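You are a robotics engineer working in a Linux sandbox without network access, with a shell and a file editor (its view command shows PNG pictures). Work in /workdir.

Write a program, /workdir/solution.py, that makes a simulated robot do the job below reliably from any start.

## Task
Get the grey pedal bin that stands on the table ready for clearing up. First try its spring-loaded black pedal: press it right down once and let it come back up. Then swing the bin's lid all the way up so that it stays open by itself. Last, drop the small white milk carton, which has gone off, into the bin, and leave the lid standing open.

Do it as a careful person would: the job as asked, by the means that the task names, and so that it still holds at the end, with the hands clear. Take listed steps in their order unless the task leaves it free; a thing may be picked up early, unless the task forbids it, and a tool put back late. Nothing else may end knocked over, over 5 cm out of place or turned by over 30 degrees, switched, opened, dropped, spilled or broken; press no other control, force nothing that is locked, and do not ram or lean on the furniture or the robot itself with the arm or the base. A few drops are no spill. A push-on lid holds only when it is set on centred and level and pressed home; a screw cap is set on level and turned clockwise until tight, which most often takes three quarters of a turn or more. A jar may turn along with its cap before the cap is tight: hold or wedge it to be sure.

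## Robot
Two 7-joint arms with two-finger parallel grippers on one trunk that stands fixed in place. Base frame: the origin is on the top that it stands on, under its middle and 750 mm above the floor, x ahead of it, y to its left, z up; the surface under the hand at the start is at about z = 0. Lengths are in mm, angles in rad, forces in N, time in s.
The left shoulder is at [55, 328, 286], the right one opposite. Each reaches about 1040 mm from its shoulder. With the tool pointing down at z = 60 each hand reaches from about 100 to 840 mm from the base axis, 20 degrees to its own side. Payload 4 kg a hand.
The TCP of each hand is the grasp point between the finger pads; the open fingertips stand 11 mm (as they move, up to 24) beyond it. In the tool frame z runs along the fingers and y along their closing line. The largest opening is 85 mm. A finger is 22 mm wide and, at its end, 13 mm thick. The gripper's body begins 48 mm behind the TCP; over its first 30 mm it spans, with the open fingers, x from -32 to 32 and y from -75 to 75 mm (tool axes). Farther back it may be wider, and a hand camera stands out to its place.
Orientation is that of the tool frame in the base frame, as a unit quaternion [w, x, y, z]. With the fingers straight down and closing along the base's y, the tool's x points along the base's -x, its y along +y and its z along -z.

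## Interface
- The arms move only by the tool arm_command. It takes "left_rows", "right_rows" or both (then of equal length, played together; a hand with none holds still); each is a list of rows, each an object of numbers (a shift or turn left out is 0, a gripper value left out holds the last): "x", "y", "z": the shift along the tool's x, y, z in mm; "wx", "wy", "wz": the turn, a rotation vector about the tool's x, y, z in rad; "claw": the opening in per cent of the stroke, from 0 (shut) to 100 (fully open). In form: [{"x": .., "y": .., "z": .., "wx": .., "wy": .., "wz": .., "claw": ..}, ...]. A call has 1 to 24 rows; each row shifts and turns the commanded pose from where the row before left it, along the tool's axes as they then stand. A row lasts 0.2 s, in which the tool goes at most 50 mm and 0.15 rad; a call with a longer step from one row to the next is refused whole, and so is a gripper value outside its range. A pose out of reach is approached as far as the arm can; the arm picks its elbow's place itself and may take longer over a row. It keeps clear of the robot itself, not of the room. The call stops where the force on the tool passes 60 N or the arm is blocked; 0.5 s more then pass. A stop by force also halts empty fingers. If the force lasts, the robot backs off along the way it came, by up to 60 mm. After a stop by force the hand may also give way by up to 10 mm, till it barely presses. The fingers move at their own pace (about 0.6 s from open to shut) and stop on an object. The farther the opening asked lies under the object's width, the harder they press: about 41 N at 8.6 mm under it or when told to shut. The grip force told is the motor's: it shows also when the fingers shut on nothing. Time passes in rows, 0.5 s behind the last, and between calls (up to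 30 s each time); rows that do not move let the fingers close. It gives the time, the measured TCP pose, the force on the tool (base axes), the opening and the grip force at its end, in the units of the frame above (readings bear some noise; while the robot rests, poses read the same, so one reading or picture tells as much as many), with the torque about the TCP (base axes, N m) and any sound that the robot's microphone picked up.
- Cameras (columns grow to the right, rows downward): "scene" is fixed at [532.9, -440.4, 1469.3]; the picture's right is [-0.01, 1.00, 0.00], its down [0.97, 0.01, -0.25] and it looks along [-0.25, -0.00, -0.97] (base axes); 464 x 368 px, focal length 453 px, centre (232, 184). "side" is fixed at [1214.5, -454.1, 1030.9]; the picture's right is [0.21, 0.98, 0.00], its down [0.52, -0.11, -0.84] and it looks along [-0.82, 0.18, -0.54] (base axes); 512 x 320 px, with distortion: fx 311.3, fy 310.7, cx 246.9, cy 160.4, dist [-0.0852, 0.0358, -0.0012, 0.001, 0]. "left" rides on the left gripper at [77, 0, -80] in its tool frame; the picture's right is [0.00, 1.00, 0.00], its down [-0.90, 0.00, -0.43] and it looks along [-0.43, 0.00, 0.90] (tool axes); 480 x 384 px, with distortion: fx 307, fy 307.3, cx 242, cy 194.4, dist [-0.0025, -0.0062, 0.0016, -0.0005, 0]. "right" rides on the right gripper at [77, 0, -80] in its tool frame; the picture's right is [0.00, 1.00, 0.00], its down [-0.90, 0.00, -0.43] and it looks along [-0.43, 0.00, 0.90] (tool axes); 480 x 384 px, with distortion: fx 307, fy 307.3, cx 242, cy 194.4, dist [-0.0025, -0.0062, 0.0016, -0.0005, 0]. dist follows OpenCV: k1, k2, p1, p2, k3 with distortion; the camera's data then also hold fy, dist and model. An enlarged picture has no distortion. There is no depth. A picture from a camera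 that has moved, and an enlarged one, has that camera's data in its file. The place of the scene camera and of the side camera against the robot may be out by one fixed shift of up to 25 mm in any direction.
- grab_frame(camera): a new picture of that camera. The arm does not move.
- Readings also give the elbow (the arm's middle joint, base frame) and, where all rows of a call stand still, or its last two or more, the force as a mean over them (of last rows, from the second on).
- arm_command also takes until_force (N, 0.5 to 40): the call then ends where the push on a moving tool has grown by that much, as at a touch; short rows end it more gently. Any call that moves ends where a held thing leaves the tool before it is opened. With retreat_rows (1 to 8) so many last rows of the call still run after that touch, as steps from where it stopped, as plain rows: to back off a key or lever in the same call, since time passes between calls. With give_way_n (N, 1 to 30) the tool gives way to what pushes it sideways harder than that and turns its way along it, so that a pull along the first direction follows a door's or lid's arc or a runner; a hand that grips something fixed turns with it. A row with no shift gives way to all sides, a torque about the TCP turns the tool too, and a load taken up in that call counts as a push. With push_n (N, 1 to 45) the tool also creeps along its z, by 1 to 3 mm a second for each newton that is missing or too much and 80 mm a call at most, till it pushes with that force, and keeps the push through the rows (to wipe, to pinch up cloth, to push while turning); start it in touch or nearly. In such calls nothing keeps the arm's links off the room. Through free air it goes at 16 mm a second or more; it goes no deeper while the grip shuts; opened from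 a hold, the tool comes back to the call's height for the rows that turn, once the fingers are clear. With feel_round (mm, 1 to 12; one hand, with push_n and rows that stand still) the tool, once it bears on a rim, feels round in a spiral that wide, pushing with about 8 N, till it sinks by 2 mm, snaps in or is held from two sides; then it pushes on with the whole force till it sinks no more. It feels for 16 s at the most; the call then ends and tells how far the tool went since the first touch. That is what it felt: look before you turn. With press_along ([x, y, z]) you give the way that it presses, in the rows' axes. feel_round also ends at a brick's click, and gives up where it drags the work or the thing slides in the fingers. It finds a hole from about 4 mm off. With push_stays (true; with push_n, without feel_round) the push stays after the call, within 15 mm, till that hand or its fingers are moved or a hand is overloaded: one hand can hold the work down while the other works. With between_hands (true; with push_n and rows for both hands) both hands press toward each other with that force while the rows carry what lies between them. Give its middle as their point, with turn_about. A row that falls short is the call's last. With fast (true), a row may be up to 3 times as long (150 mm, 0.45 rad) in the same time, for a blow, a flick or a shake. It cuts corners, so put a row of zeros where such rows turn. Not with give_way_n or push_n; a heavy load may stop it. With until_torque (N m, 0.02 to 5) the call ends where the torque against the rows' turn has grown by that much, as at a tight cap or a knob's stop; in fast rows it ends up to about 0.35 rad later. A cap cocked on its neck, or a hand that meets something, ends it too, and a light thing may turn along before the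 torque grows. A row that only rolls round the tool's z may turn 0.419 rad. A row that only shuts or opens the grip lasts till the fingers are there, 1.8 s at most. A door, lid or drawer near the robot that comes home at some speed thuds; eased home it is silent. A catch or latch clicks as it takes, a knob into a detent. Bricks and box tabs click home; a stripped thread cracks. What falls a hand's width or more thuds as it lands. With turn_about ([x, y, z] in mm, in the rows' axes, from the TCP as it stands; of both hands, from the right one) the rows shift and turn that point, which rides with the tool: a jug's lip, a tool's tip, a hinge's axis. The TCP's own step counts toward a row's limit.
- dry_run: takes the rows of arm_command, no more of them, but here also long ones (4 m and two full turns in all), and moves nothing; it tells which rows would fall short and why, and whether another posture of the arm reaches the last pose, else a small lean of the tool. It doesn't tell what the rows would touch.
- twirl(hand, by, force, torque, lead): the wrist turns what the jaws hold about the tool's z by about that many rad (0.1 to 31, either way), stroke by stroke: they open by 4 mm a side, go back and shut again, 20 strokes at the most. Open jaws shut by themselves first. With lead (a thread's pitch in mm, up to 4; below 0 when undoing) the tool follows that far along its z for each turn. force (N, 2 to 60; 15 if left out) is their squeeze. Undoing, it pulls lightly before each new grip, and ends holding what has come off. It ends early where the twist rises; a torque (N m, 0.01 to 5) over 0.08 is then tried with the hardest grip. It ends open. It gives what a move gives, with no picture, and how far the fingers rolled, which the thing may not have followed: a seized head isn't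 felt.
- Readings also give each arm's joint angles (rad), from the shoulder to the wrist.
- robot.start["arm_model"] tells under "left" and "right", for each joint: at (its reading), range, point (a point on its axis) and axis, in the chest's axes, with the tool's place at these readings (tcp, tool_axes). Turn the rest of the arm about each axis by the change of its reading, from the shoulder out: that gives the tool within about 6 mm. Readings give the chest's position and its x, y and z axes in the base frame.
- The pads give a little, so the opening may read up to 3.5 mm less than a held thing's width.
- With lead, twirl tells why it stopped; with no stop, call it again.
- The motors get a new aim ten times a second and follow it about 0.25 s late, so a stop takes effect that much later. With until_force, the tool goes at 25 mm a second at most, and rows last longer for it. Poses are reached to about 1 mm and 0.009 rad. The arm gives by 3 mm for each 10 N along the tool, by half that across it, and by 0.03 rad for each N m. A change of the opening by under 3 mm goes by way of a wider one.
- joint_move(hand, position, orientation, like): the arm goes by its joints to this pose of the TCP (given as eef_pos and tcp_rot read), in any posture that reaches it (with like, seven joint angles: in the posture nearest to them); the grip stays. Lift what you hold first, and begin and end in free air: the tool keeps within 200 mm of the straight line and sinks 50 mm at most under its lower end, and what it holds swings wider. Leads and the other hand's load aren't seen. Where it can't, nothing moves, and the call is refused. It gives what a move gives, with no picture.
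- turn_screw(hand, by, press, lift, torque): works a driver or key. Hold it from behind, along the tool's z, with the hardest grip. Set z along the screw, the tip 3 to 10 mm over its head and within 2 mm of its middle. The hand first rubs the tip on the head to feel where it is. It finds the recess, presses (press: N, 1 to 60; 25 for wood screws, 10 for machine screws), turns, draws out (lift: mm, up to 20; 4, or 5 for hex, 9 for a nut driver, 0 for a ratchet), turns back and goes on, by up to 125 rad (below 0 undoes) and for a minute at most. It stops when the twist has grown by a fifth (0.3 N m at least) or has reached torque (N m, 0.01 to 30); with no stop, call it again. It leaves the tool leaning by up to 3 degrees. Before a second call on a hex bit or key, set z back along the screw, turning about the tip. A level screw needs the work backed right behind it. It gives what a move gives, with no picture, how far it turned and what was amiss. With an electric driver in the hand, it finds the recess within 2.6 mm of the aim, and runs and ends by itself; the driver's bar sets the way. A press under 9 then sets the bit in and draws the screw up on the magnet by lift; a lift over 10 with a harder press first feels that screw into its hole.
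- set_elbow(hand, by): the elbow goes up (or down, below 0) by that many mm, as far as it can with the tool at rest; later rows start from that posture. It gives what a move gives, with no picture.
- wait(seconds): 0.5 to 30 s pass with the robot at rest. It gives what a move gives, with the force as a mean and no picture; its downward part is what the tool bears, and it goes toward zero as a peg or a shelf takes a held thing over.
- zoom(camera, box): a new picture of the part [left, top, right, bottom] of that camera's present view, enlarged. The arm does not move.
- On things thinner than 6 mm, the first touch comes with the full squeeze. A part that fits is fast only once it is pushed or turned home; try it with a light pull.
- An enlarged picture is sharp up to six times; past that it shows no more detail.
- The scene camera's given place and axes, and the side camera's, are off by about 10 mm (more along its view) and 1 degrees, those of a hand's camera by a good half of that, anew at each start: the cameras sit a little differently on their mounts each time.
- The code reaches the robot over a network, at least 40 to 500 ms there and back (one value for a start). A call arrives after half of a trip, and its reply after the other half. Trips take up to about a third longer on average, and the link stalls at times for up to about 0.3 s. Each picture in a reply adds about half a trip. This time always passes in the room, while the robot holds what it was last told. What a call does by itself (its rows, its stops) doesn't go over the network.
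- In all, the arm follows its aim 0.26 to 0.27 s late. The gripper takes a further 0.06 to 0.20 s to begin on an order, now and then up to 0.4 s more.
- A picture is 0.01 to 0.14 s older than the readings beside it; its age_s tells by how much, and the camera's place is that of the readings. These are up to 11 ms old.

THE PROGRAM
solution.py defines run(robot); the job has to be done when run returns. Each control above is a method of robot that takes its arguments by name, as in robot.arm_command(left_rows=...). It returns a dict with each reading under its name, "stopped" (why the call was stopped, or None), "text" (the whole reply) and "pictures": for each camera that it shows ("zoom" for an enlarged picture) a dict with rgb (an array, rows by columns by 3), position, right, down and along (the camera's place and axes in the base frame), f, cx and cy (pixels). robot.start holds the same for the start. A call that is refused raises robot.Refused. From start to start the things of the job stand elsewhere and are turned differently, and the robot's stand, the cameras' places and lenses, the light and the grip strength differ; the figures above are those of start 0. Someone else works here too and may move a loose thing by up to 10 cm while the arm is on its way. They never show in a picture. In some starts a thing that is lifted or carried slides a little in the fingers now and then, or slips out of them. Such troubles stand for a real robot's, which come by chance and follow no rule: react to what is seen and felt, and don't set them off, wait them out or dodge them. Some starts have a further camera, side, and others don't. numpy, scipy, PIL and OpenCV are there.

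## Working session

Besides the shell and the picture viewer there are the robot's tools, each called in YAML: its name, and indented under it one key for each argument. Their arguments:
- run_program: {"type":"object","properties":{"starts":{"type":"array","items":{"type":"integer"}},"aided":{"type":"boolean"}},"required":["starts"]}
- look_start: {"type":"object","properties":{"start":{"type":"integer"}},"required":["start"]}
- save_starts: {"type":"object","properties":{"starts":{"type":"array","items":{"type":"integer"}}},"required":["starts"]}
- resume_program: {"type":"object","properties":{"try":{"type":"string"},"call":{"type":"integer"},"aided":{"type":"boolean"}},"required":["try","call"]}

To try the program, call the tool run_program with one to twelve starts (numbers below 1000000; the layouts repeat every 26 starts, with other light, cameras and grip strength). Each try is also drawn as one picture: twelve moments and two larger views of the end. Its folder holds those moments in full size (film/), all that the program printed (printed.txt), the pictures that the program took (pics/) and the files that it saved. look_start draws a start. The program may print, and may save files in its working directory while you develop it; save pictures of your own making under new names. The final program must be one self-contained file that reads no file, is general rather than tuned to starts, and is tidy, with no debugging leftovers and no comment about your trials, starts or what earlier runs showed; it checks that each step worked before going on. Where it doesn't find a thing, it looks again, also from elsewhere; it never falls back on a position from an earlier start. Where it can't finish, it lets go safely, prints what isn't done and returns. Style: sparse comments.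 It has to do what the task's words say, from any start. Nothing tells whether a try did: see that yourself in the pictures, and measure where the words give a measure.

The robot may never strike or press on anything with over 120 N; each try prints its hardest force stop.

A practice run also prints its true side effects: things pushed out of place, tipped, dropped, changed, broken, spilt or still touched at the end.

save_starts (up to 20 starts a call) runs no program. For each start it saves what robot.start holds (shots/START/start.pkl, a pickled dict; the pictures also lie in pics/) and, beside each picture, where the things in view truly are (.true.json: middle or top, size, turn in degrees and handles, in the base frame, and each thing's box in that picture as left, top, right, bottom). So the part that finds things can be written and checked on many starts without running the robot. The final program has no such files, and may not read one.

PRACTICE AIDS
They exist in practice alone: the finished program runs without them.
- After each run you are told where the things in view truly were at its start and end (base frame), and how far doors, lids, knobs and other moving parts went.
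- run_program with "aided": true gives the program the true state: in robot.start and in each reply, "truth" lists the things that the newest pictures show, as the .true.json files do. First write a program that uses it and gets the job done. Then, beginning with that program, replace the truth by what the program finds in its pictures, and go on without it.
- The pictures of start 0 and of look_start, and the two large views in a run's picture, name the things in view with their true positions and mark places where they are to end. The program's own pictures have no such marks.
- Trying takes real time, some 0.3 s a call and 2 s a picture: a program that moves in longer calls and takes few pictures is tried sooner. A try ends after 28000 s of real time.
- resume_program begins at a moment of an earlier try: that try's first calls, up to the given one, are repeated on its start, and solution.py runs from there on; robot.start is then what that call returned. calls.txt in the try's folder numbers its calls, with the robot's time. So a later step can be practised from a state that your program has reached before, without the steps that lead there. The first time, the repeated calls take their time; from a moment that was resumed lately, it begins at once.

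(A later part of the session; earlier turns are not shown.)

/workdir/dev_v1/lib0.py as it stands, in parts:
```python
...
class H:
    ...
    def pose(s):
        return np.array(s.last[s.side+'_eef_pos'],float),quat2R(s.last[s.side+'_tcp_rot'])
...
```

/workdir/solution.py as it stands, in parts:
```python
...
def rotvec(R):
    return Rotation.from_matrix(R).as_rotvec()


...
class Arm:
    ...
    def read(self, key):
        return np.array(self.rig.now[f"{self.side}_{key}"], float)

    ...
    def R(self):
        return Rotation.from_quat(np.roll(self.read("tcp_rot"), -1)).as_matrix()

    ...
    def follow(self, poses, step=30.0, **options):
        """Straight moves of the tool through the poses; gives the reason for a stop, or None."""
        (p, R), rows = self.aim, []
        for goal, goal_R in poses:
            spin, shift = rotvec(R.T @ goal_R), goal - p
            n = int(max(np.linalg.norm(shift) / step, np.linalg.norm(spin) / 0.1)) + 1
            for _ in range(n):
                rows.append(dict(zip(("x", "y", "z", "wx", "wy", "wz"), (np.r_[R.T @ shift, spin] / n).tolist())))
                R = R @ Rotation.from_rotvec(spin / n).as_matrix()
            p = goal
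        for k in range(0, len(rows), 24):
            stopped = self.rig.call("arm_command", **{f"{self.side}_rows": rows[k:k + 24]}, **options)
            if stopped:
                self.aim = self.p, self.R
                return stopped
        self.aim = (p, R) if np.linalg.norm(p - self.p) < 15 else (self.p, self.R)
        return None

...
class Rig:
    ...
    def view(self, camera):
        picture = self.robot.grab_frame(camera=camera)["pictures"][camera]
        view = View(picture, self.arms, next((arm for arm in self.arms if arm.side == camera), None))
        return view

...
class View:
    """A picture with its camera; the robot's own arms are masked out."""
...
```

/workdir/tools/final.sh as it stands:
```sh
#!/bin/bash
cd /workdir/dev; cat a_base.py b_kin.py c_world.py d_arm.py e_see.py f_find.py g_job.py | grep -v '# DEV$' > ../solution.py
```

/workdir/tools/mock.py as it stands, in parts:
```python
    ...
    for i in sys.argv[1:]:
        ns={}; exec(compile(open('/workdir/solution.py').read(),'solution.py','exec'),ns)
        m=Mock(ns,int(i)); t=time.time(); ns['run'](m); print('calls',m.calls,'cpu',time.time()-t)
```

```bash
cd /workdir && sed -n 420,860p solution.py
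```

```text
            if arm.holding and (not 30 < arm.width < 78 or "left the tool" in (stopped or "")):
                arm.load = NO_LOAD
                self.room.carton, self.room.spread, self.room.fallen = np.r_[arm.p[:2], 0, 0], np.inf, True
        return stopped

    def nearest_first(self, point):
        return sorted(self.arms, key=lambda arm: np.linalg.norm(arm.kin.shoulder[:2] - point[:2]))

    def view(self, camera):
        picture = self.robot.grab_frame(camera=camera)["pictures"][camera]
        view = View(picture, self.arms, next((arm for arm in self.arms if arm.side == camera), None))
        return view

    def overview(self):
        return [self.view(camera) for camera in self.fixed_cameras + ["left", "right"]]

    def viewpoints(self, arm, target, distance, elevation, cost, n=400):
        """The best few free postures in which the arm's camera has the target in sight."""
        rise, bearing = self.rng.uniform(*elevation, n) * DEG, self.rng.uniform(-np.pi, np.pi, n)
        away = np.column_stack([np.cos(bearing) * np.cos(rise), np.sin(bearing) * np.cos(rise), np.sin(rise)])
        eyes = target + away * self.rng.uniform(*distance, (n, 1))
        R = np.array([tool_frame(-a, self.rng.normal(size=3) + UP) for a in away]) @ tool_frame(SIGHT, [1, 0, 0]).T
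        rays = target + (eyes - target)[:, None] * np.linspace(0.1, 1, 12)[:, None]
        others, sizes = arm.other.body()
        seen = (cdist(rays.reshape(-1, 3), others[0]) - sizes).reshape(n, -1).min(1) > 60
        if self.room.bin and target[2] < 100:
            seen &= self.room.bin_gap(rays).min(1) > 30
        eyes, R = eyes[seen], R[seen]
        Q, index = arm.postures(eyes - R @ CAMERA, R, 3)
        if not len(Q):
            return []
        free = arm.clearance(Q)
        total = 0.5 * arm.effort(Q) + np.maximum(70 - free, 0) / 20 + (cost(eyes, R)[index] if cost else 0)
        return [Q[k] for k in np.argsort(total) if free[k] > 40][:3]

    def look_at(self, target, arms, distance, elevation, cost=None):
        """A hand camera's view of the target, if possible from within the given ranges; or None."""
        for ease in (0.0, 0.1, 0.2):
            for arm in arms:
                distances = distance[0] * (1 - ease), distance[1] * (1 + ease)
                for q in self.viewpoints(arm, target, distances, (elevation[0] - 70 * ease, elevation[1]), cost):
                    if arm.travel(q):
                        return self.view(arm.side)
        return None


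# ---------------------------------------------------------------- seeing
# A thing's pose is (x, y, z, yaw). Its shape gives, for eyes in its own frame, samples of the edges in sight:
# points, directions along the edge, directions to the brighter side (zero: either) and weights.

MOUNT_DOUBT = np.array([5.0, 5.0, 10.0, 0.012, 0.012, 0.012])


def spin(v, yaw):
    c, s = np.cos(yaw), np.sin(yaw)
    return np.stack(np.broadcast_arrays(c * v[..., 0] - s * v[..., 1], s * v[..., 0] + c * v[..., 1], v[..., 2]), -1)


def join(parts):
    parts = [np.broadcast_arrays(p, t, b, np.asarray(w, float)[..., None]) for p, t, b, w in parts]
    points, along, bright, weight = (np.concatenate(x, 1) for x in zip(*parts))
    return points, along, bright, weight[..., 0]


def box_edges(eyes, centre, half, count, top=1.0, sides=1.0, bright=0.0, inner=0.0):
    """Outline of a box, and with the weight inner the edges between its top and its sides."""
    centre, half, I, parts = np.array(centre, float), np.array(half, float), np.eye(3), []
    for axis, a, b in ((0, 2, 1), (1, 2, 0), (2, 0, 1)):
        for sa, sb in ((1, 1), (1, -1), (-1, 1), (-1, -1)):
            seen_a, seen_b = (s * (eyes[:, k] - centre[k]) > half[k] for s, k in ((sa, a), (sb, b)))
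            middle = sa * half[a] * I[a] + sb * half[b] * I[b]
            points = centre + middle + np.linspace(-0.7, 0.7, count)[:, None] * half * I[axis]
            if a == 2 and sa > 0:
                weight, inward = top * seen_a * np.where(seen_b, inner, 1), -sb * I[b]
            else:
                weight, inward = sides * (seen_a != seen_b), -middle
            parts.append((points[None], I[axis], bright * inward, weight[:, None]))
    return parts


def ring(eyes, radius, z, count):
    """Points round a level circle, outward and along it, and how far out of the circle the eyes stand there."""
    angle = (np.arange(count) + 0.5) * 2 * np.pi / count
    out = np.column_stack([np.cos(angle), np.sin(angle), 0 * angle])[None]
    return out * radius + z * UP, out, np.cross(UP, out), eyes @ out[0].T - radius


def body_edges(eyes, count=48):
    """The round parts of the bin: wall, foot ring, the dark band at its top and the shut lid."""
    found = []
    distance = np.linalg.norm(eyes - 200 * UP, axis=1)[:, None]
    bearing, reach = np.arctan2(eyes[:, 1], eyes[:, 0]), np.hypot(eyes[:, 0], eyes[:, 1])
    for sign in (1, -1):
        angle = bearing + sign * np.arccos(np.minimum(WALL / reach, 1))
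        out = np.column_stack([np.cos(angle), np.sin(angle), 0 * angle])[:, None]
        heights = np.linspace(50, 310, count // 4)[:, None] * UP
        found.append((out * WALL + heights, UP, 0.0, np.clip((reach[:, None] - 150) / 80, 0, 1)))
    for radius, z, way, least in (WALL, 24, 1, 0.15), (123.5, 337.5, -1, 0.2), (125, 348, 1, 0):
        points, out, along, facing = ring(eyes, radius, z, count)
        found.append((points, along, way * UP - 0.3 * out * (least == 0), facing > least * distance))
    # The lid's outline runs along a ring where the slopes above and below it face different ways.
    for radius, z, below, above in (125, 355.5, 0, 0.97), (109.5, 370.5, 0.97, 5.5):
        points, out, along, facing = ring(eyes, radius, z, count)
        height = eyes[:, 2:] - z
        found.append((points, along, 0.0, (facing + below * height < 0) & (facing + above * height > 0)))
    return join(found)


def handle_edges(eyes, axis):
    """The edges of pedal and lid tab that run along an axis, where the body does not hide them."""
    boxes = [([150, 0, 36.5], [21, 45, 9]), ([134, 0, 352], [10, 35, 2])]
    points, along, bright, weight = join([e for box in boxes for e in box_edges(eyes, *box, 5)])
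    sight = eyes[:, None] - points
    near = np.maximum(-(points * sight)[..., :2].sum(-1) / (sight[..., :2] ** 2).sum(-1), 0)
    near = np.clip((BIN_HEIGHT + 18 - points[..., 2]) / sight[..., 2], 0, near)
    passes = np.linalg.norm((points + near[..., None] * sight)[..., :2], axis=-1)
    return points, along, bright, weight * along[..., axis] * (passes > BIN_RADIUS + 1) * (points[..., 0] > 125)


def raised_lid_edges(eyes):
    points, _, along, _ = ring(eyes, BIN_RADIUS, BIN_HEIGHT + 3, 48)
    raised = turn([0, -1, 0], LID_OPEN).T
    weight = (np.abs(points[..., 0]) < 0.92 * BIN_RADIUS) * np.ones((len(eyes), 1))
    return join([(HINGE + (points - HINGE) @ raised, along @ raised, 0.0, weight)])


def carton_edges(eyes, half, count=6):
    return join(box_edges(eyes, [0, 0, half[2]], half, count, sides=0.5, bright=1.0, inner=0.7))


class View:
    """A picture with its camera; the robot's own arms are masked out."""

    def __init__(self, picture, arms, arm):
        self.arm, self.tool, self.slopes = arm, arm and arm.R, {}
        self.eye = np.array(picture["position"], float)
        self.axes = Rotation.from_matrix(np.column_stack([picture[k] for k in ("right", "down", "along")])).as_matrix()
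        self.focal = np.array([picture["f"], picture.get("fy", picture["f"])])
        self.middle = np.array([picture["cx"], picture["cy"]]) - 0.5
        self.dist = np.array(picture.get("dist", np.zeros(5)), float)
        self.rgb = picture["rgb"].astype(np.float32)
        self.light = np.log(self.rgb @ np.float32([0.7, 0.3, 0]) + 12)
        rows, columns = self.light.shape
        u, v = np.meshgrid(np.arange(1.5, columns, 4), np.arange(1.5, rows, 4))
        K = np.array([[self.focal[0], 0, self.middle[0]], [0, self.focal[1], self.middle[1]], [0, 0, 1]])
        rays = cv2.undistortPoints(np.dstack([u, v]).reshape(-1, 1, 2), K, self.dist)[:, 0]
        rays = unit(np.column_stack([rays, np.ones(len(rays))])) @ self.axes.T
        hidden = np.zeros(len(rays), bool)
        for other in arms:
            C, radii = other.body()
            C, radii = C[0] - self.eye, radii + (0 if arm else 8)
            if other is arm:
                keep = np.r_[:LINKS - 3, len(radii) - FINGERS - len(arm.load) - 2:len(radii)]
                C, radii = C[keep], radii[keep] + 7
            ahead = rays @ C.T
            hidden |= ((ahead > 0) & ((C ** 2).sum(1) - ahead ** 2 < radii ** 2)).any(1)
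        self.open = cv2.resize(np.uint8(~hidden).reshape(u.shape), (columns, rows), interpolation=cv2.INTER_NEAREST)
        self.open[:3], self.open[-3:], self.open[:, :3], self.open[:, -3:] = 0, 0, 0, 0
        self.dark = np.percentile(self.light[self.open > 0], 20)
        smooth = cv2.GaussianBlur(self.rgb, (0, 0), 1.5)
        pale = smooth.min(2) > 0.6 * smooth.max(2)
        self.white = np.float32(pale & (cv2.GaussianBlur(self.light, (0, 0), 1.5) > self.dark + 0.5))

    @property
    def mount(self):
        return self.arm.mount if self.arm else np.zeros(6)

    def project(self, points, mount=None):
        mount = self.mount if mount is None else mount
        c = ((points - self.eye) @ self.axes - mount[:3]) @ Rotation.from_rotvec(mount[3:]).as_matrix()
        depth = np.maximum(c[..., 2], 1e-3)
        x, y = np.clip(c[..., 0] / depth, -1.5, 1.5), np.clip(c[..., 1] / depth, -1.5, 1.5)
        k1, k2, p1, p2, k3 = self.dist
        r = x * x + y * y
        scale = 1 + r * (k1 + r * (k2 + r * k3)) + 2 * p1 * y + 2 * p2 * x
        return np.stack([x * scale + p2 * r, y * scale + p1 * r], -1) * self.focal + self.middle

    def sample(self, image, pixels):
        flat = np.float32(pixels).reshape(-1, 2)
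        padded = np.vstack([flat, np.zeros((1024 - len(flat) % 1024, 2), np.float32)]).reshape(-1, 1024, 2)
        values = cv2.remap(image, padded, None, cv2.INTER_LINEAR)
        return values.reshape(-1, *image.shape[2:])[:len(flat)].reshape(pixels.shape[:-1] + image.shape[2:])

    def whiteness(self, points):
        """1 where the points look white, -1 where they don't, 0 where they are out of sight."""
        pixels = self.project(points)
        return np.sign(self.sample(self.white, pixels) - 0.5) * self.sample(self.open, pixels)

    def slope(self, blur):
        """Gradient of the log brightness, scaled to the height of a sharp step."""
        blur = round(max(blur, 0.8), 1)
        if blur not in self.slopes:
            smooth = cv2.GaussianBlur(self.light, (0, 0), blur)
            self.slopes[blur] = np.dstack(np.gradient(smooth)[::-1]) * np.float32(2.5 * np.hypot(blur, 1))
        return self.slopes[blur]

    def edges(self, shape, poses, mount=None):
        """The shape's edge samples: own points, pixels, normals, signedness, weights in sight and in all."""
        origin, yaw = poses[:, None, :3], poses[:, 3:]
        local, along, bright, weight = shape(spin(self.eye - origin, -yaw)[:, 0])
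        used = weight.any(0)
        local, along, bright, weight = local[:, used], along[:, used], bright[:, used], weight[:, used]
        points, along, bright = origin + spin(local, yaw), spin(along, yaw), spin(bright, yaw)
        pixels = self.project(points, mount)
        across = np.cross(points - self.eye, along)
        side = np.sign((across * bright).sum(-1))
        normal = (across @ self.axes[:, :2]) * np.where(side == 0, 1, side)[..., None]
        normal /= np.linalg.norm(normal, axis=-1, keepdims=True) + 1e-9
        return local, pixels, normal, side != 0, weight * self.sample(self.open, pixels), weight

    def score(self, shape, poses, blur=1.0, mount=None, contrast=0.25):
        """How well the edges in sight show (0 to 1) at each pose, and what share of them is in sight."""
        scores, shares = [], []
        for k in range(0, len(poses), 2000):
            _, pixels, normal, signed, weight, whole = self.edges(shape, poses[k:k + 2000], mount)
            slope = self.sample(self.slope(blur), pixels)
            step = (slope * normal).sum(-1)
            aligned = (step ** 2 / ((slope ** 2).sum(-1) + 1e-6)) ** 2
            strength = np.tanh(np.where(signed, np.maximum(step, 0), np.abs(step)) / contrast)
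            scores.append((weight * aligned * strength).sum(1) / (weight.sum(1) + 1e-6))
            shares.append(weight.sum(1) / (whole.sum(1) + 1e-6))
        return np.concatenate(scores), np.concatenate(shares)

    def match(self, shape, pose, mount, reach):
        """For each edge sample, the best edge of the picture within reach pixels."""
        local, pixels, normal, signed, weight, _ = (x[0] for x in self.edges(shape, pose[None], mount))
        offsets = np.arange(-reach, reach + 0.1, 0.25)
        line = pixels[:, None] + offsets[:, None] * normal[:, None]
        slope = self.sample(self.slope(1.0), line)
        step = (slope * normal[:, None]).sum(-1)
        step = np.where(signed[:, None], step, np.abs(step)) * step ** 2 / ((slope ** 2).sum(-1) + 1e-6)
        peak = np.zeros_like(step, bool)
        peak[:, 1:-1] = (step[:, 1:-1] >= step[:, :-2]) & (step[:, 1:-1] > step[:, 2:])
        value = peak * np.tanh(np.maximum(step, 0) / 0.4) * np.exp(-0.7 * (offsets / reach) ** 2)
        k, best = np.arange(len(step)), value.argmax(1)
        weight = weight * np.minimum(2 * value[k, best], 1) * (step[k, best] > 0.06)
        return tuple(x[weight > 0] for x in (local, line[k, best], normal, weight))


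def solve(views, matches, pose, mounts, doubt, softness):
    """Pose and camera mounts that bring the matched edges together."""
    arms = list(mounts)

    def residuals(x):
        out = [(x[:4] - pose * [1, 1, 0, 1]) / doubt]
        for k, arm in enumerate(arms):
            mount = x[4 + 6 * k:10 + 6 * k]
            out.append((mount - arm.mount) / arm.doubt if arm else mount / (3 * MOUNT_DOUBT))
            for view, (local, pixels, normal, weight) in zip(views, matches):
                if view.arm is arm:
                    miss = ((view.project(x[:3] + spin(local, x[3]), mount) - pixels) * normal).sum(1)
                    out.append(np.sign(miss) * softness * np.sqrt(weight * np.log1p((miss / softness) ** 2)) / 1.5)
        return np.concatenate(out)

    start = np.concatenate([pose] + [mounts[arm] for arm in arms])
    x = least_squares(residuals, start, x_scale=np.r_[5, 5, 5, 0.03, np.tile(MOUNT_DOUBT, len(arms))], max_nfev=15).x
    return x[:4], {arm: x[4 + 6 * k:10 + 6 * k] for k, arm in enumerate(arms)}


def fit(views, shape, guesses, doubt, reaches=(6, 4, 3)):
    """Fits each view alone from its own first guess, then all together; gives pose, mounts and each view's score."""
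    matches = []
    for view, (pose, mount) in zip(views, guesses):
        mounts = {view.arm: mount}
        for reach in reaches:
            match = view.match(shape, pose, mounts[view.arm], reach)
            pose, mounts = solve([view], [match], pose, mounts, doubt, reach / 3)
        matches.append(match)
    mounts = {view.arm: view.mount for view in views}
    for softness in (8, 2, 1):
        pose, mounts = solve(views, matches, pose, mounts, doubt, softness)
        if softness == 2:
            matches = [view.match(shape, pose, mounts[view.arm], 3) for view in views]
    return pose, mounts, np.array([view.score(shape, pose[None], 1.3, mounts[view.arm]) for view in views])[..., 0]


def grid(centre, radius, step, yaws):
    span = np.arange(-(radius // step), radius // step + 1) * step
    x, y, yaw = (a.ravel() for a in np.meshgrid(span, span, yaws, indexing="ij"))
    return np.column_stack([x + centre[0], y + centre[1], 0 * x, yaw])[np.hypot(x, y) <= radius]


# ---------------------------------------------------------------- finding

def table_grid(step):
    x, y = np.meshgrid(np.arange(60, 1100, step), np.arange(-1200, 1200, step), indexing="ij")
    reach = np.hypot(x - 60, np.abs(y) - 330)
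    return np.dstack([x, y]).astype(float), (reach > 110) & (reach < 950)


def plainness(view, spots, radius, z, blur):
    """How even and how light a level disc over each spot looks (0 to 1)."""
    disc = np.array([heading(a) * radius * r for k, r in enumerate((0.45, 0.9)) for a in np.arange(5) * 1.257 + k])
    pixels = view.project(np.column_stack([spots, np.full(len(spots), z)])[:, None] + disc)
    seen = view.sample(view.open, pixels) + 1e-6
    even = np.exp(-(np.linalg.norm(view.sample(view.slope(blur), pixels), axis=-1) / 0.5) ** 2)
    light = np.clip((view.sample(view.light, pixels) - view.dark) / 0.5, 0, 1)
    return (even * light * seen).sum(1) / seen.sum(1) * (seen.max(1) > 0.5)


def bin_evidence(view, step=12):
    spots, usable = table_grid(step)
    usable[usable] = plainness(view, spots[usable], 100, 370, 1.0) > 0.3
    poses = np.pad(spots[usable], ((0, 0), (0, 2)))
    evidence = np.zeros(usable.shape)
    if len(poses):
        blur = 0.4 * step * view.focal[0] / max(view.eye[2] - 250, 300)
        score, share = view.score(partial(body_edges, count=32), poses, blur)
        evidence[usable] = (score * plainness(view, poses[:, :2], 100, 370, 1.0) - 0.2) * np.sqrt(share)
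    return evidence


def carton_scores(views, spots, half, step):
    """The views' best joint score over all turns at each spot, with that turn."""
    yaws, tops = np.arange(0, 180, 12) * DEG, np.column_stack([spots, np.full(len(spots), 2 * half[2])])
    votes = np.array([view.whiteness(tops) for view in views])
    plain = np.ones(len(spots))
    if half == STANDING:
        plain = np.max([plainness(view, spots, 12, 2 * half[2], 1.0) for view in views], 0)
    likely = (plain > 0.3) & (votes.min(0) >= 0) & (votes.sum(0) >= min(len(views), 2))
    poses = np.pad(np.repeat(spots[likely], len(yaws), 0), ((0, 0), (0, 2)))
    poses[:, 3] = np.tile(yaws, likely.sum())
    total = np.zeros((len(spots), len(yaws)))
    for view in views if likely.any() else ():
        blur = 0.4 * step * view.focal[0] / max(view.eye[2] - 2 * half[2], 150)
        score, share = view.score(partial(carton_edges, half=half, count=3), poses, blur)
        total[likely] += (score * np.minimum(share + 0.2, 1)).reshape(-1, len(yaws))
    return total.max(1) / len(views) * np.minimum(plain + 0.3, 1), yaws[total.argmax(1)]


def carton_evidence(view, half, centre, radius, step=6):
    spots, usable = table_grid(step)
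    usable &= np.linalg.norm(spots - centre, axis=2) < radius
    evidence = np.zeros(usable.shape)
    evidence[usable] = np.maximum(carton_scores([view], spots[usable], half, step)[0] - 0.25, 0)
    return evidence


def shows_top(views, pose, half):
    """Whether the print over the pose agrees between the views, and best at the height of the carton's top."""
    x, y = np.meshgrid(*[np.arange(7 - h, h - 6, 2.0) for h in half[:2]])
    heights, agreement = np.arange(0, 2 * half[2] + 20, 2), []
    for z in heights:
        face = np.r_[pose[:2], z] + spin(np.dstack([x, y, 0 * x]), pose[3])
        patches = [cv2.GaussianBlur(view.sample(view.light, view.project(face)), (0, 0), 1.0) for view in views]
        covariance = np.cov([patch.ravel() for patch in patches])
        spread = np.sqrt(np.diag(covariance) + 0.02 ** 2)
        agreement.append((covariance / np.outer(spread, spread))[np.triu_indices(len(views), 1)].mean())
    return max(agreement) > 0.4 and abs(heights[np.argmax(agreement)] - 2 * half[2]) <= 12


def peaks(evidences, views, step, count=6):
    """The places that the views speak for most, each view with leeway for its camera's errors."""
    total = 0
    for evidence, view in zip(evidences, views):
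        leeway = (12 if view.arm else 25) / step
        size = 2 * int(2 * leeway) + 1
        offsets = np.arange(size) - size // 2
        drop = 0.04 * (offsets[:, None] ** 2 + offsets ** 2) / leeway ** 2
        total = total + np.maximum(grey_dilation(evidence, structure=-drop), 0) ** 2
    spots, found = table_grid(step)[0], []
    for _ in range(count):
        k = np.unravel_index(total.argmax(), total.shape)
        if total[k] > 0:
            found.append((spots[k], total[k]))
        total = np.where(np.linalg.norm(spots - spots[k], axis=2) < 70, 0, total)
    return found


def place(view, shape, centre, radius, yaws, step=8):
    """A first guess of pose and camera mount: where near the centre the shape shows best."""
    poses, best = grid(centre, radius, step, yaws), (-1.0,)
    blur = 0.4 * step * view.focal[0] / max(np.linalg.norm(view.eye - [centre[0], centre[1], 200]), 200)
    reach = round(2.5 * view.arm.doubt[2] / step) if view.arm else 0
    for k in range(-reach, reach + 1):
        mount = view.mount + [0, 0, k * step, 0, 0, 0]
        score, share = view.score(shape, poses, blur, mount)
        score *= np.sqrt(share)
        if score.max() > best[0]:
            best = score.max(), poses[score.argmax()], mount
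    return best[1:]


YAWS = np.arange(360) * DEG
ROUND_DOUBT = [100, 100, 1, 1e-3]


def bin_body(view, centre, radius):
    """Where the bin's round body shows near the centre, and how well."""
    pose, mounts, scores = fit([view], body_edges, [place(view, body_edges, centre, radius, [0])], ROUND_DOUBT)
    return pose, mounts[view.arm], scores[0, 0] * min(2 * scores[0, 1], 1)


def facing_evidence(view, pose, mount):
    """How much the view speaks for pedal and lid tab at each turn of the bin."""
    poses = np.column_stack([np.tile(pose[:3], (len(YAWS), 1)), YAWS])
    (lengthwise, share), (crosswise, _) = (view.score(partial(handle_edges, axis=axis), poses, 1.5 if view.arm else 1.0,
                                                      mount, 0.15) for axis in (0, 1))
    return (np.sqrt(lengthwise * crosswise) - 0.15) * np.sqrt(share)


def find_bin(rig):
    """Puts the measured bin into the room; gives the arm that is to work on it."""
    views, evidences, tried = [], [], []
    for _ in range(6):
        views += rig.overview()
        evidences += [bin_evidence(view) for view in views[len(evidences):]]
        spot = untried(peaks(evidences, views, 12), tried, rig)
        view = rig.look_at(np.r_[spot, 280], rig.nearest_first(spot), (420, 600), (45, 75))
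        if view and measure_bin(rig, view, spot, 110):
            return view.arm
        rig.room.bin = None
    raise Failure("the bin was not found")


def untried(found, tried, rig):
    """The best spot that has not been looked at, or else some other place in reach."""
    fresh = [spot for spot, _ in found if all(np.linalg.norm(spot - other) > 90 for other in tried)]
    tried.append(fresh[0] if fresh else rig.rng.uniform([250, -750], [750, 750]))
    return tried[-1]


def measure_bin(rig, view, centre, radius):
    """Fits the bin and the hand camera's mount to this view and two from the front."""
    arm, (pose, mount, score) = view.arm, bin_body(view, centre, radius)
    if score < 0.55:
        return False
    views, guesses, facing = [view], [(pose, mount)], facing_evidence(view, pose, mount)
    for fixed in map(rig.view, rig.fixed_cameras):
        *guess, score = bin_body(fixed, pose, 60)
        facing = facing + (score > 0.55) * facing_evidence(fixed, *guess)

    def cost(eyes, R):
        local = rig.room.bin.local(eyes)
        novelty = np.min([np.linalg.norm(rotvec(R @ seen.tool.T), axis=1) for seen in views], 0)
        return 3 * np.abs(np.arctan2(local[:, 1], local[:, 0])) - 1.5 * novelty

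    for _ in range(5):
        rig.room.bin = Bin(*pose[:2], YAWS[facing.argmax()])
        view = rig.look_at(rig.room.bin.point([100, 0, 250]), [arm], (330, 480), (30, 62), cost)
        *guess, score = bin_body(view, pose, 40) if view else (0,)
```

```bash
cd /workdir && sed -n 860,1300p solution.py
```

```text
        *guess, score = bin_body(view, pose, 40) if view else (0,)
        if score < 0.55:
            continue
        views, guesses, facing = views + [view], guesses + [guess], facing + facing_evidence(view, *guess)
        if len(views) >= 3:
            pose, mounts, scores = fit(views, body_edges, guesses, ROUND_DOUBT, (4, 3))
            turns = np.array([facing_evidence(seen, pose, mounts[arm]) for seen in views])
            best = turns.sum(0).argmax()
            if scores[:, 0].min() > 0.5 and np.sort(turns[:, best])[-2] > 0.35:
                rig.room.bin = Bin(*pose[:2], YAWS[best])
                arm.mount, arm.doubt = mounts[arm], MOUNT_DOUBT / 5
                return True
    return False


def bin_in_place(rig, arm):
    """Whether the hand camera shows the bin, with its lid shut, where it was measured."""
    def shape(eyes):
        return join([body_edges(eyes, 96), handle_edges(eyes, 0), handle_edges(eyes, 1)])

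    view = rig.view(arm.side)
    score = view.score(shape, rig.room.bin.pose[None], 4.0, contrast=0.15)[0][0]
    return score > 0.35


def measure_bin_again(rig, arm):
    for _ in range(3):
        centre = rig.room.bin.centre
        view = rig.look_at(centre + 280 * UP, [arm], (440, 620), (45, 75))
        if view and measure_bin(rig, view, centre, 130):
            return True
    return False


# ---------------------------------------------------------------- pedal and lid

FINGERTIPS = np.array([[x, y, 24.0] for x in (-11, 11) for y in (-13, 13)])
PEDAL = np.array([152.0, 0.0, 43.0])


def try_pedal(rig, arm):
    for attempt in range(7):
        if press_pedal(rig, arm):
            return
        if attempt % 2 and np.linalg.norm(rig.room.carton[:3] - rig.room.bin.point(PEDAL)) < 260:
            move_carton_aside(rig, arm)
    raise Failure("the pedal could not be pressed")


def press_pedal(rig, arm):
    """One try with the shut fingertips; tells whether the pedal went right down."""
    arm.grip(0)
    bin_, rng, n = rig.room.bin, rig.rng, 400
    side, tilt, offset = rng.uniform(-75, 75, n) * DEG, rng.uniform(20, 42, n) * DEG, rng.uniform(-12, 12, n)
    R = leaning(bin_.yaw + side, tilt, np.pi + side + rng.uniform(-0.8, 0.8, n))
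    drop = -(R @ FINGERTIPS.T)[:, 2].min(1)
    on_table = bin_.point(np.column_stack([np.full(n, PEDAL[0]), offset, drop])) - R[:, :, 2] * [24, 24, 0]
    P = on_table[:, None] + np.array([150, PEDAL[2] + 8, 10])[:, None] * UP

    def clearance(_, Q):
        # The pedal lifts the lid.
        return arm.clearance(Q, touching=True, lids=tuple(np.arange(0, 91, 15) * DEG), spread=10)

    k = arm.begin(P, R[:, None].repeat(3, 1), 10 * tilt, clearance, 10)
    if k is None:
        return False
    above, near = (P[k, 0], R[k]), (P[k, 1], R[k])
    pressed = False
    if bin_in_place(rig, arm) and not arm.follow([near], step=5, until_force=4):
        pressed = push_pedal(arm, drop[k])
        arm.follow([near], step=0.5)
    arm.follow([above])
    if not pressed:
        measure_bin_again(rig, arm)
    return pressed


def push_pedal(arm, drop):
    """Pushes down in small steps; tells whether the pedal gave way and then stood on its stop."""
    touch = None
    for _ in range(32):
        stopped = arm.shift(-2.0 * UP)
        height, push = arm.p[2] - drop, arm.read("force")[2]
        if touch is None and push > 4:
            touch = height
        if push > 24 or stopped or height < (PEDAL[2] - 14 if touch is None else 2):
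            return touch is not None and touch - height > 22 and push > 18
    return False


def lid_paths(rig, angles, n=300):
    """Paths of the shut fingertips that slide under the lid's tab and go round the hinge with it."""
    bin_, rng, part = rig.room.bin, rig.rng, angles / LID_OPEN
    side = np.clip(rng.uniform(-65, 65, (n, 1)) + rng.normal(0, 15, (n, 1)) * part, -65, 65) * DEG
    pitch = (rng.uniform(-3, 4, (n, 1)) * (1 - part) + rng.uniform(-30, 30, (n, 1)) * part) * DEG
    R = leaning(bin_.yaw + side, np.pi / 2 + pitch, rng.integers(-1, 2, (n, 1)) * np.pi / 2)
    P = np.zeros((n, len(angles), 3))
    for k, angle in enumerate(angles):
        lid = bin_.R @ turn([0, -1, 0], angle)
        corners = FINGERTIPS @ R[:, k].transpose(0, 2, 1) @ lid
        bearing = corners[np.arange(n), (corners[..., 2] - 0.01 * corners[..., 0]).argmax(1)]
        inmost = corners[..., 0].min(1) if angle == 0 else bearing[:, 0]
        offset = np.column_stack([inmost, corners[..., 1].mean(1), bearing[:, 2]])
        P[:, k] = bin_.on_lid([132, 0, 348], angle) - offset @ lid.T
    P[:, 0] += 60 * bin_.front
    P[:, :2] -= 12 * UP
    return P, R, 5 * np.abs(side[:, 0])


def open_lid(rig, arm):
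    angles = np.r_[0, 0, 0:89:8, 98] * DEG

    def clearance(k, Q):
        return arm.clearance(Q, touching=True, lids=(min(angles[k], LID_OPEN),))

    for _ in range(5):
        arm.grip(0)
        P, R, cost = lid_paths(rig, angles)
        k = arm.begin(P, R, cost, clearance, 4)
        if k is None:
            continue
        if bin_in_place(rig, arm):
            swing_lid(rig, arm, list(zip(P[k], R[k])))
            if lid_stands(rig, arm):
                return
        measure_bin_again(rig, arm)
    raise Failure("the lid does not stand open")


def swing_lid(rig, arm, poses):
    if arm.follow(poses[1:2], step=4, until_force=6):
        arm.follow(poses[:1])
        return
    for k in range(2, len(poses) - 1, 3):
        if arm.follow(poses[k:min(k + 3, len(poses) - 1)], step=10) or np.linalg.norm(arm.read("force")) > 12:
            arm.follow(poses[k - 1::-1], step=8)
            return
    arm.follow(poses[-1:], step=2, until_force=3)
    arm.shift(90 * rig.room.bin.front, step=15)


def lid_stands(rig, arm):
    """Looks from the front for the raised lid over the bin's dark mouth."""
    bin_ = rig.room.bin
    rig.room.lids = (0.0, LID_OPEN)

    def cost(eyes, _):
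        local = bin_.local(eyes)
        return 4 * np.abs(np.arctan2(local[:, 1], local[:, 0]))

    for _ in range(3):
        view = rig.look_at(bin_.point([-40, 0, 420]), [arm], (400, 520), (20, 55), cost)
        if view is None:
            continue
        outline = max(view.score(raised_lid_edges, grid(bin_.centre, 8, 4, [bin_.yaw]), 2.0, contrast=0.15)[0])
        covered = plainness(view, bin_.centre[None, :2], 90, BIN_HEIGHT, 1.0)[0]
        if outline > 0.4 and covered < 0.3:
            rig.room.lids = (LID_OPEN,)
            return True
        if covered > 0.6:
            rig.room.lids = (0.0,)
            break
    return False


# ---------------------------------------------------------------- carton

# A lying carton's outline is faint where it rests against something white.
LEAST_SCORE = {STANDING: 0.45, LYING: 0.25}


def spot_carton(views, centre, radius, shapes):
    """Half sizes and pose of the best match near the centre, or None."""
    step = 5 if radius < 200 else 8
    spots, found = grid(centre, radius, step, [0])[:, :2], []
    for half in shapes:
        scores, yaws = carton_scores(views, spots, half, step)
        k = scores.argmax()
        if scores[k] > LEAST_SCORE[half]:
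            found.append((scores[k], half, np.r_[spots[k], 0, yaws[k]]))
    return max(found, key=lambda match: match[0])[1:] if found else None


def measure_carton(rig, arm, centre, radius, shapes):
    """Puts the carton into the room if views from afar and from near by agree on it."""
    views, far_looks = [], 3 if LYING in shapes else 1

    def cost(eyes, _):
        return -np.min(cdist(eyes, [view.eye for view in views]), 1).clip(0, 300) / 60

    for look in range(1 - far_looks, 4):
        distance = 280 if look > 0 else radius + 220
        view = rig.look_at(np.r_[centre, 60], [arm], (distance, distance + 100), (50, 82), cost if views else None)
        if view is None:
            return False
        views = views[-2:] + [view]
        if look < 0:
            continue
        match = spot_carton(views, centre, 150 if look else radius, shapes)
        if match is None:
            return False
        half, pose = match
        centre = pose[:2]
        if look:
            guesses = [(pose, seen.mount) for seen in views]
            pose, _, scores = fit(views, partial(carton_edges, half=half), guesses, [100, 100, 5, 0.5])
            score = scores[:, 0].mean()
            if (score > 0.6 or look == 3) and (score > 0.5 if half == STANDING else shows_top(views, pose, half)):
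                rig.room.carton, rig.room.half, rig.room.spread = pose, half, 120
                return True
    return False


def find_carton(rig, arm):
    """Looks for the carton where it last was, and then farther round."""
    room, views, evidences, tried = rig.room, [], [], []
    known = room.carton.any()
    arm.grip(85)
    if known and not room.fallen and measure_carton(rig, arm, room.carton[:2], 150, [STANDING]):
        return True
    room.spread = np.inf
    shapes, area = ([STANDING, LYING], (room.carton[:2], 500)) if known else ([STANDING], (arm.kin.shoulder[:2], 950))
    if known and measure_carton(rig, arm, room.carton[:2], 270, shapes):
        return True
    for _ in range(7):
        views += rig.overview()
        evidences += [np.max([carton_evidence(view, half, *area) for half in shapes], 0)
                      for view in views[len(evidences):]]
        if measure_carton(rig, arm, untried(peaks(evidences, views, 6), tried, rig), 150, shapes):
            return True
    return False


def pick_up(rig, arm):
    """Takes the carton from above by two of its long sides and lifts it; tells whether the fingers have it."""
    n, rng, pose, half = 300, rig.rng, rig.room.carton, rig.room.half
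    standing = half == STANDING
    length = UP if standing else heading(pose[3])
    quarters = rng.integers(4, size=n) if standing else 2 * rng.integers(2, size=n)
    tilt, cant = rng.uniform(-1, 1, (2, n)) ** [[3], [5]] * [[40 * DEG], [18 * DEG]]
    R = leaning(pose[3] + (quarters + standing) * np.pi / 2, tilt, 0)
    R = R @ Rotation.from_rotvec(cant[:, None] * [1, 0, 0]).as_matrix()
    middle = np.r_[pose[:2], max(pose[2], 0) + half[2]]
    # Any deeper, and the links behind the pads would meet the carton first.
    grasp = middle + (np.maximum(half[2] - 25 + 17 * np.abs(tilt), 2) + 35 * np.abs(cant))[:, None] * UP
    P = np.stack([grasp - 120 * R[:, :, 2], grasp, grasp + 110 * UP], 1)
    cost = 15 * np.abs(tilt) + 60 * np.abs(cant) + 8 * (quarters % 2)
    k = arm.begin(P, R[:, None].repeat(3, 1), cost, lambda _, Q: arm.clearance(Q, spread=0), 0)
    if k is None:
        return False
    view = rig.view(arm.side)
    seen, _, scores = fit([view], partial(carton_edges, half=half), [(pose, view.mount)], [4, 4, 3, 0.1], (10, 6, 3))
    if scores[0, 0] < LEAST_SCORE[half] or np.linalg.norm((seen - pose)[:2]) > 8:
        return False
    arm.follow([(P[k, 1], R[k])], step=5, until_force=4)
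    if np.linalg.norm(arm.p - P[k, 1]) < (10 if standing else 18):
        arm.grip(0)
        if 38 < arm.width < 74:
            # The last sphere leaves room for the carton to slide down in the fingers.
            centres = middle + np.array([40 * length, 0 * length, -40 * length, -(half[2] + 3) * UP])
            arm.load, arm.taken = np.column_stack([(centres - arm.p) @ arm.R, np.full(4, 42)]), (arm.p, arm.R)
            rig.room.spread = 0
            arm.follow([(P[k, 2], R[k])], step=12)
            if arm.holding:
                return True
        arm.grip(85)
    arm.follow([(P[k, 0], R[k])], step=15)
    return False


def set_down(rig, arm, spots, cost):
    """Stands the held carton, as it stood, on one of the spots."""
    grasps = np.column_stack([spots, np.full(len(spots), arm.taken[0][2])])
    spins = rig.rng.uniform(-np.pi, np.pi, len(spots))
    R = Rotation.from_rotvec(spins[:, None] * UP).as_matrix() @ arm.taken[1]
    P = grasps[:, None] + np.array([130, 90])[:, None] * UP
    k = arm.begin(P, R[:, None].repeat(2, 1), cost + np.abs(spins), lambda _, Q: arm.clearance(Q), 0, lean=60 * DEG)
    if k is not None:
        if arm.follow([(grasps[k] - 12 * UP, R[k])], step=3, until_force=2):
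            arm.grip(85)
        arm.follow([(P[k, 0], R[k])], step=15)


def move_carton_aside(rig, arm):
    """Moves the carton from the pedal to a bare patch of the table."""
    room = rig.room
    view = find_carton(rig, arm) and rig.look_at(room.carton[:3], [arm], (520, 640), (65, 90))
    if not view:
        return
    spots = grid(room.carton, 260, 20, [0])[:, :3]
    spots = spots[(np.linalg.norm(spots - room.bin.point(PEDAL), axis=1) > 270)
                  & (np.linalg.norm(spots - room.bin.centre, axis=1) > 300)]
    pixels = view.project(spots[:, None] + grid([0, 0], 60, 8, [0])[:, :3])
    bareness = (np.abs(view.sample(view.light, pixels) - view.dark) < 0.45) * view.sample(view.open, pixels)
    cost = 150 * (1 - bareness.mean(1)) + np.linalg.norm(spots - room.carton[:3], axis=1) / 40
    best = np.argsort(cost)[:12].repeat(12)
    if pick_up(rig, arm):
        for _ in range(3):
            if arm.holding:
                set_down(rig, arm, spots[best, :2], cost[best])
        if arm.holding:
            raise Failure("the carton could not be set aside")
    find_carton(rig, arm)


def drop_in(rig, arm):
    """Lowers the held carton into the bin's mouth and lets go, unless it meets something on the way."""
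    n, rng = 400, rig.rng
    tilt, aside = rng.uniform(0, 1, n) ** 2 * 45 * DEG, rng.uniform(-25, 25, (n, 3)) * [1, 1, 0]
    R = leaning(rng.uniform(-np.pi, np.pi, n), tilt, rng.uniform(-np.pi, np.pi, n))
    at_rim = rig.room.bin.point(aside + [10, 0, BIN_HEIGHT]) - R @ arm.load[1, :3]
    P = at_rim[:, None] + np.array([150, 60, -20])[:, None] * UP
    k = arm.begin(P, R[:, None].repeat(3, 1), 15 * tilt + np.linalg.norm(aside, axis=1) / 8,
                  lambda _, Q: arm.clearance(Q, opening=85), 15, lean=60 * DEG)
    if k is not None:
        if not arm.follow([(P[k, 2], R[k])], step=5, until_force=8):
            arm.grip(85)
        arm.follow([(P[k, 0], R[k])], step=20)


def carton_in_bin(rig, arm):
    """Looks from above for the carton's edges and print on the bin's plain floor, beside the pedal's lever."""
    bin_, floor = rig.room.bin, grid([0, 0], 100, 2, [0])[:, :3] + 65 * UP
    floor = floor[(floor[:, 0] < 45) | (np.abs(floor[:, 1]) > 26)]
    for _ in range(3):
        view = rig.look_at(bin_.point([0, 0, 200]), [arm], (380, 480), (72, 90),
                           lambda eyes, _: np.linalg.norm(bin_.local(eyes)[:, :2], axis=1) / 25)
        if view is None:
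            continue
        eye, pixels = bin_.local(view.eye), view.project(bin_.point(floor))
        at_rim = floor + (eye - floor) * (BIN_HEIGHT - 65) / (eye[2] - 65)
        seen = (np.linalg.norm(at_rim[:, :2], axis=1) < 108) & (view.sample(view.open, pixels) > 0)
        detail = np.linalg.norm(view.sample(view.slope(1.0) - 0.34 * view.slope(4.0), pixels), axis=1)
        area = 4 * (seen & (detail > 0.2)).sum()
        if area > 1000:
            return True
    return False


def bin_carton(rig, arm):
    for _ in range(8):
        found = find_carton(rig, arm)
        if found and not pick_up(rig, arm):
            continue
        for _ in range(3):
            if arm.holding:
                drop_in(rig, arm)
        if arm.holding:
            raise Failure("the carton could not be brought over the bin")
        near_bin = np.linalg.norm(rig.room.carton[:3] - rig.room.bin.centre) < 220
        if rig.room.fallen and (near_bin or not found) and carton_in_bin(rig, arm):
            return
        if not found:
            raise Failure("the carton was not found")
    raise Failure("the carton could not be put into the bin")


def let_go(rig, arm):
    """Sets a held carton down where it was taken, and backs off from whatever the hand is near."""
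    if arm.holding:
        set_down(rig, arm, np.tile(arm.taken[0][:2], (40, 1)), np.zeros(40))
    if arm.holding:
        arm.shift((25 - arm.p[2]) * UP, step=5, until_force=4)
        arm.grip(85)
    if rig.room.bin and arm.clearance(arm.q)[0] < 10:
        arm.shift(-100 * arm.R[:, 2], step=5, until_force=8)


def run(robot):
    rig = Rig(robot)
    left = ["try the pedal", "open the lid", "drop the carton into the bin", "leave the lid standing open"]
    try:
        arm = find_bin(rig)
        find_carton(rig, arm)
        try_pedal(rig, arm)
        left.pop(0)
        open_lid(rig, arm)
        left.pop(0)
        bin_carton(rig, arm)
        left.pop(0)
        if not lid_stands(rig, arm):
            open_lid(rig, arm)
        print("Done: the pedal was tried, the carton is in the bin and the lid stands open.")
    except Exception as trouble:
        print(f"Not done: {', '.join(left)} ({trouble}).")
        for arm in rig.arms:
            with suppress(robot.Refused):
                let_go(rig, arm)
```

```bash
cd /workdir && cat > tools/polish.py <<'EOF'
s = open('/workdir/solution.py').read()
def sub(a, b):
    global s
    assert s.count(a) == 1, (a, s.count(a))
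    s = s.replace(a, b)
sub('''        view = View(picture, self.arms, next((arm for arm in self.arms if arm.side == camera), None))
        return view
''', '''        return View(picture, self.arms, next((arm for arm in self.arms if arm.side == camera), None))
''')
sub('''    view = rig.view(arm.side)
    score = view.score(shape, rig.room.bin.pose[None], 4.0, contrast=0.15)[0][0]
    return score > 0.35
''', '''    return rig.view(arm.side).score(shape, rig.room.bin.pose[None], 4.0, contrast=0.15)[0][0] > 0.35
''')
sub('''            spin, shift = rotvec(R.T @ goal_R), goal - p
            n = int(max(np.linalg.norm(shift) / step, np.linalg.norm(spin) / 0.1)) + 1
''', '''            twist, shift = rotvec(R.T @ goal_R), goal - p
            n = int(max(np.linalg.norm(shift) / step, np.linalg.norm(twist) / 0.1)) + 1
''')
sub('(np.r_[R.T @ shift, spin] / n)', '(np.r_[R.T @ shift, twist] / n)')
sub('Rotation.from_rotvec(spin / n)', 'Rotation.from_rotvec(twist / n)')
open('/workdir/solution.py', 'w').write(s)
EOF
echo 'python3 /workdir/tools/polish.py' >> tools/final.sh && bash tools/final.sh && python3 -m py_compile solution.py && awk 'length>120' solution.py | wc -l && grep -n "open(\|print(\|DEV\|pickle" solution.py; md5sum solution.py; cp solution.py dev/final_v1.py
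```

```text
0
1239:        print("Done: the pedal was tried, the carton is in the bin and the lid stands open.")
1241:        print(f"Not done: {', '.join(left)} ({trouble}).")
6cd9b245d64a9879e0a61a1018700c81  solution.py
```

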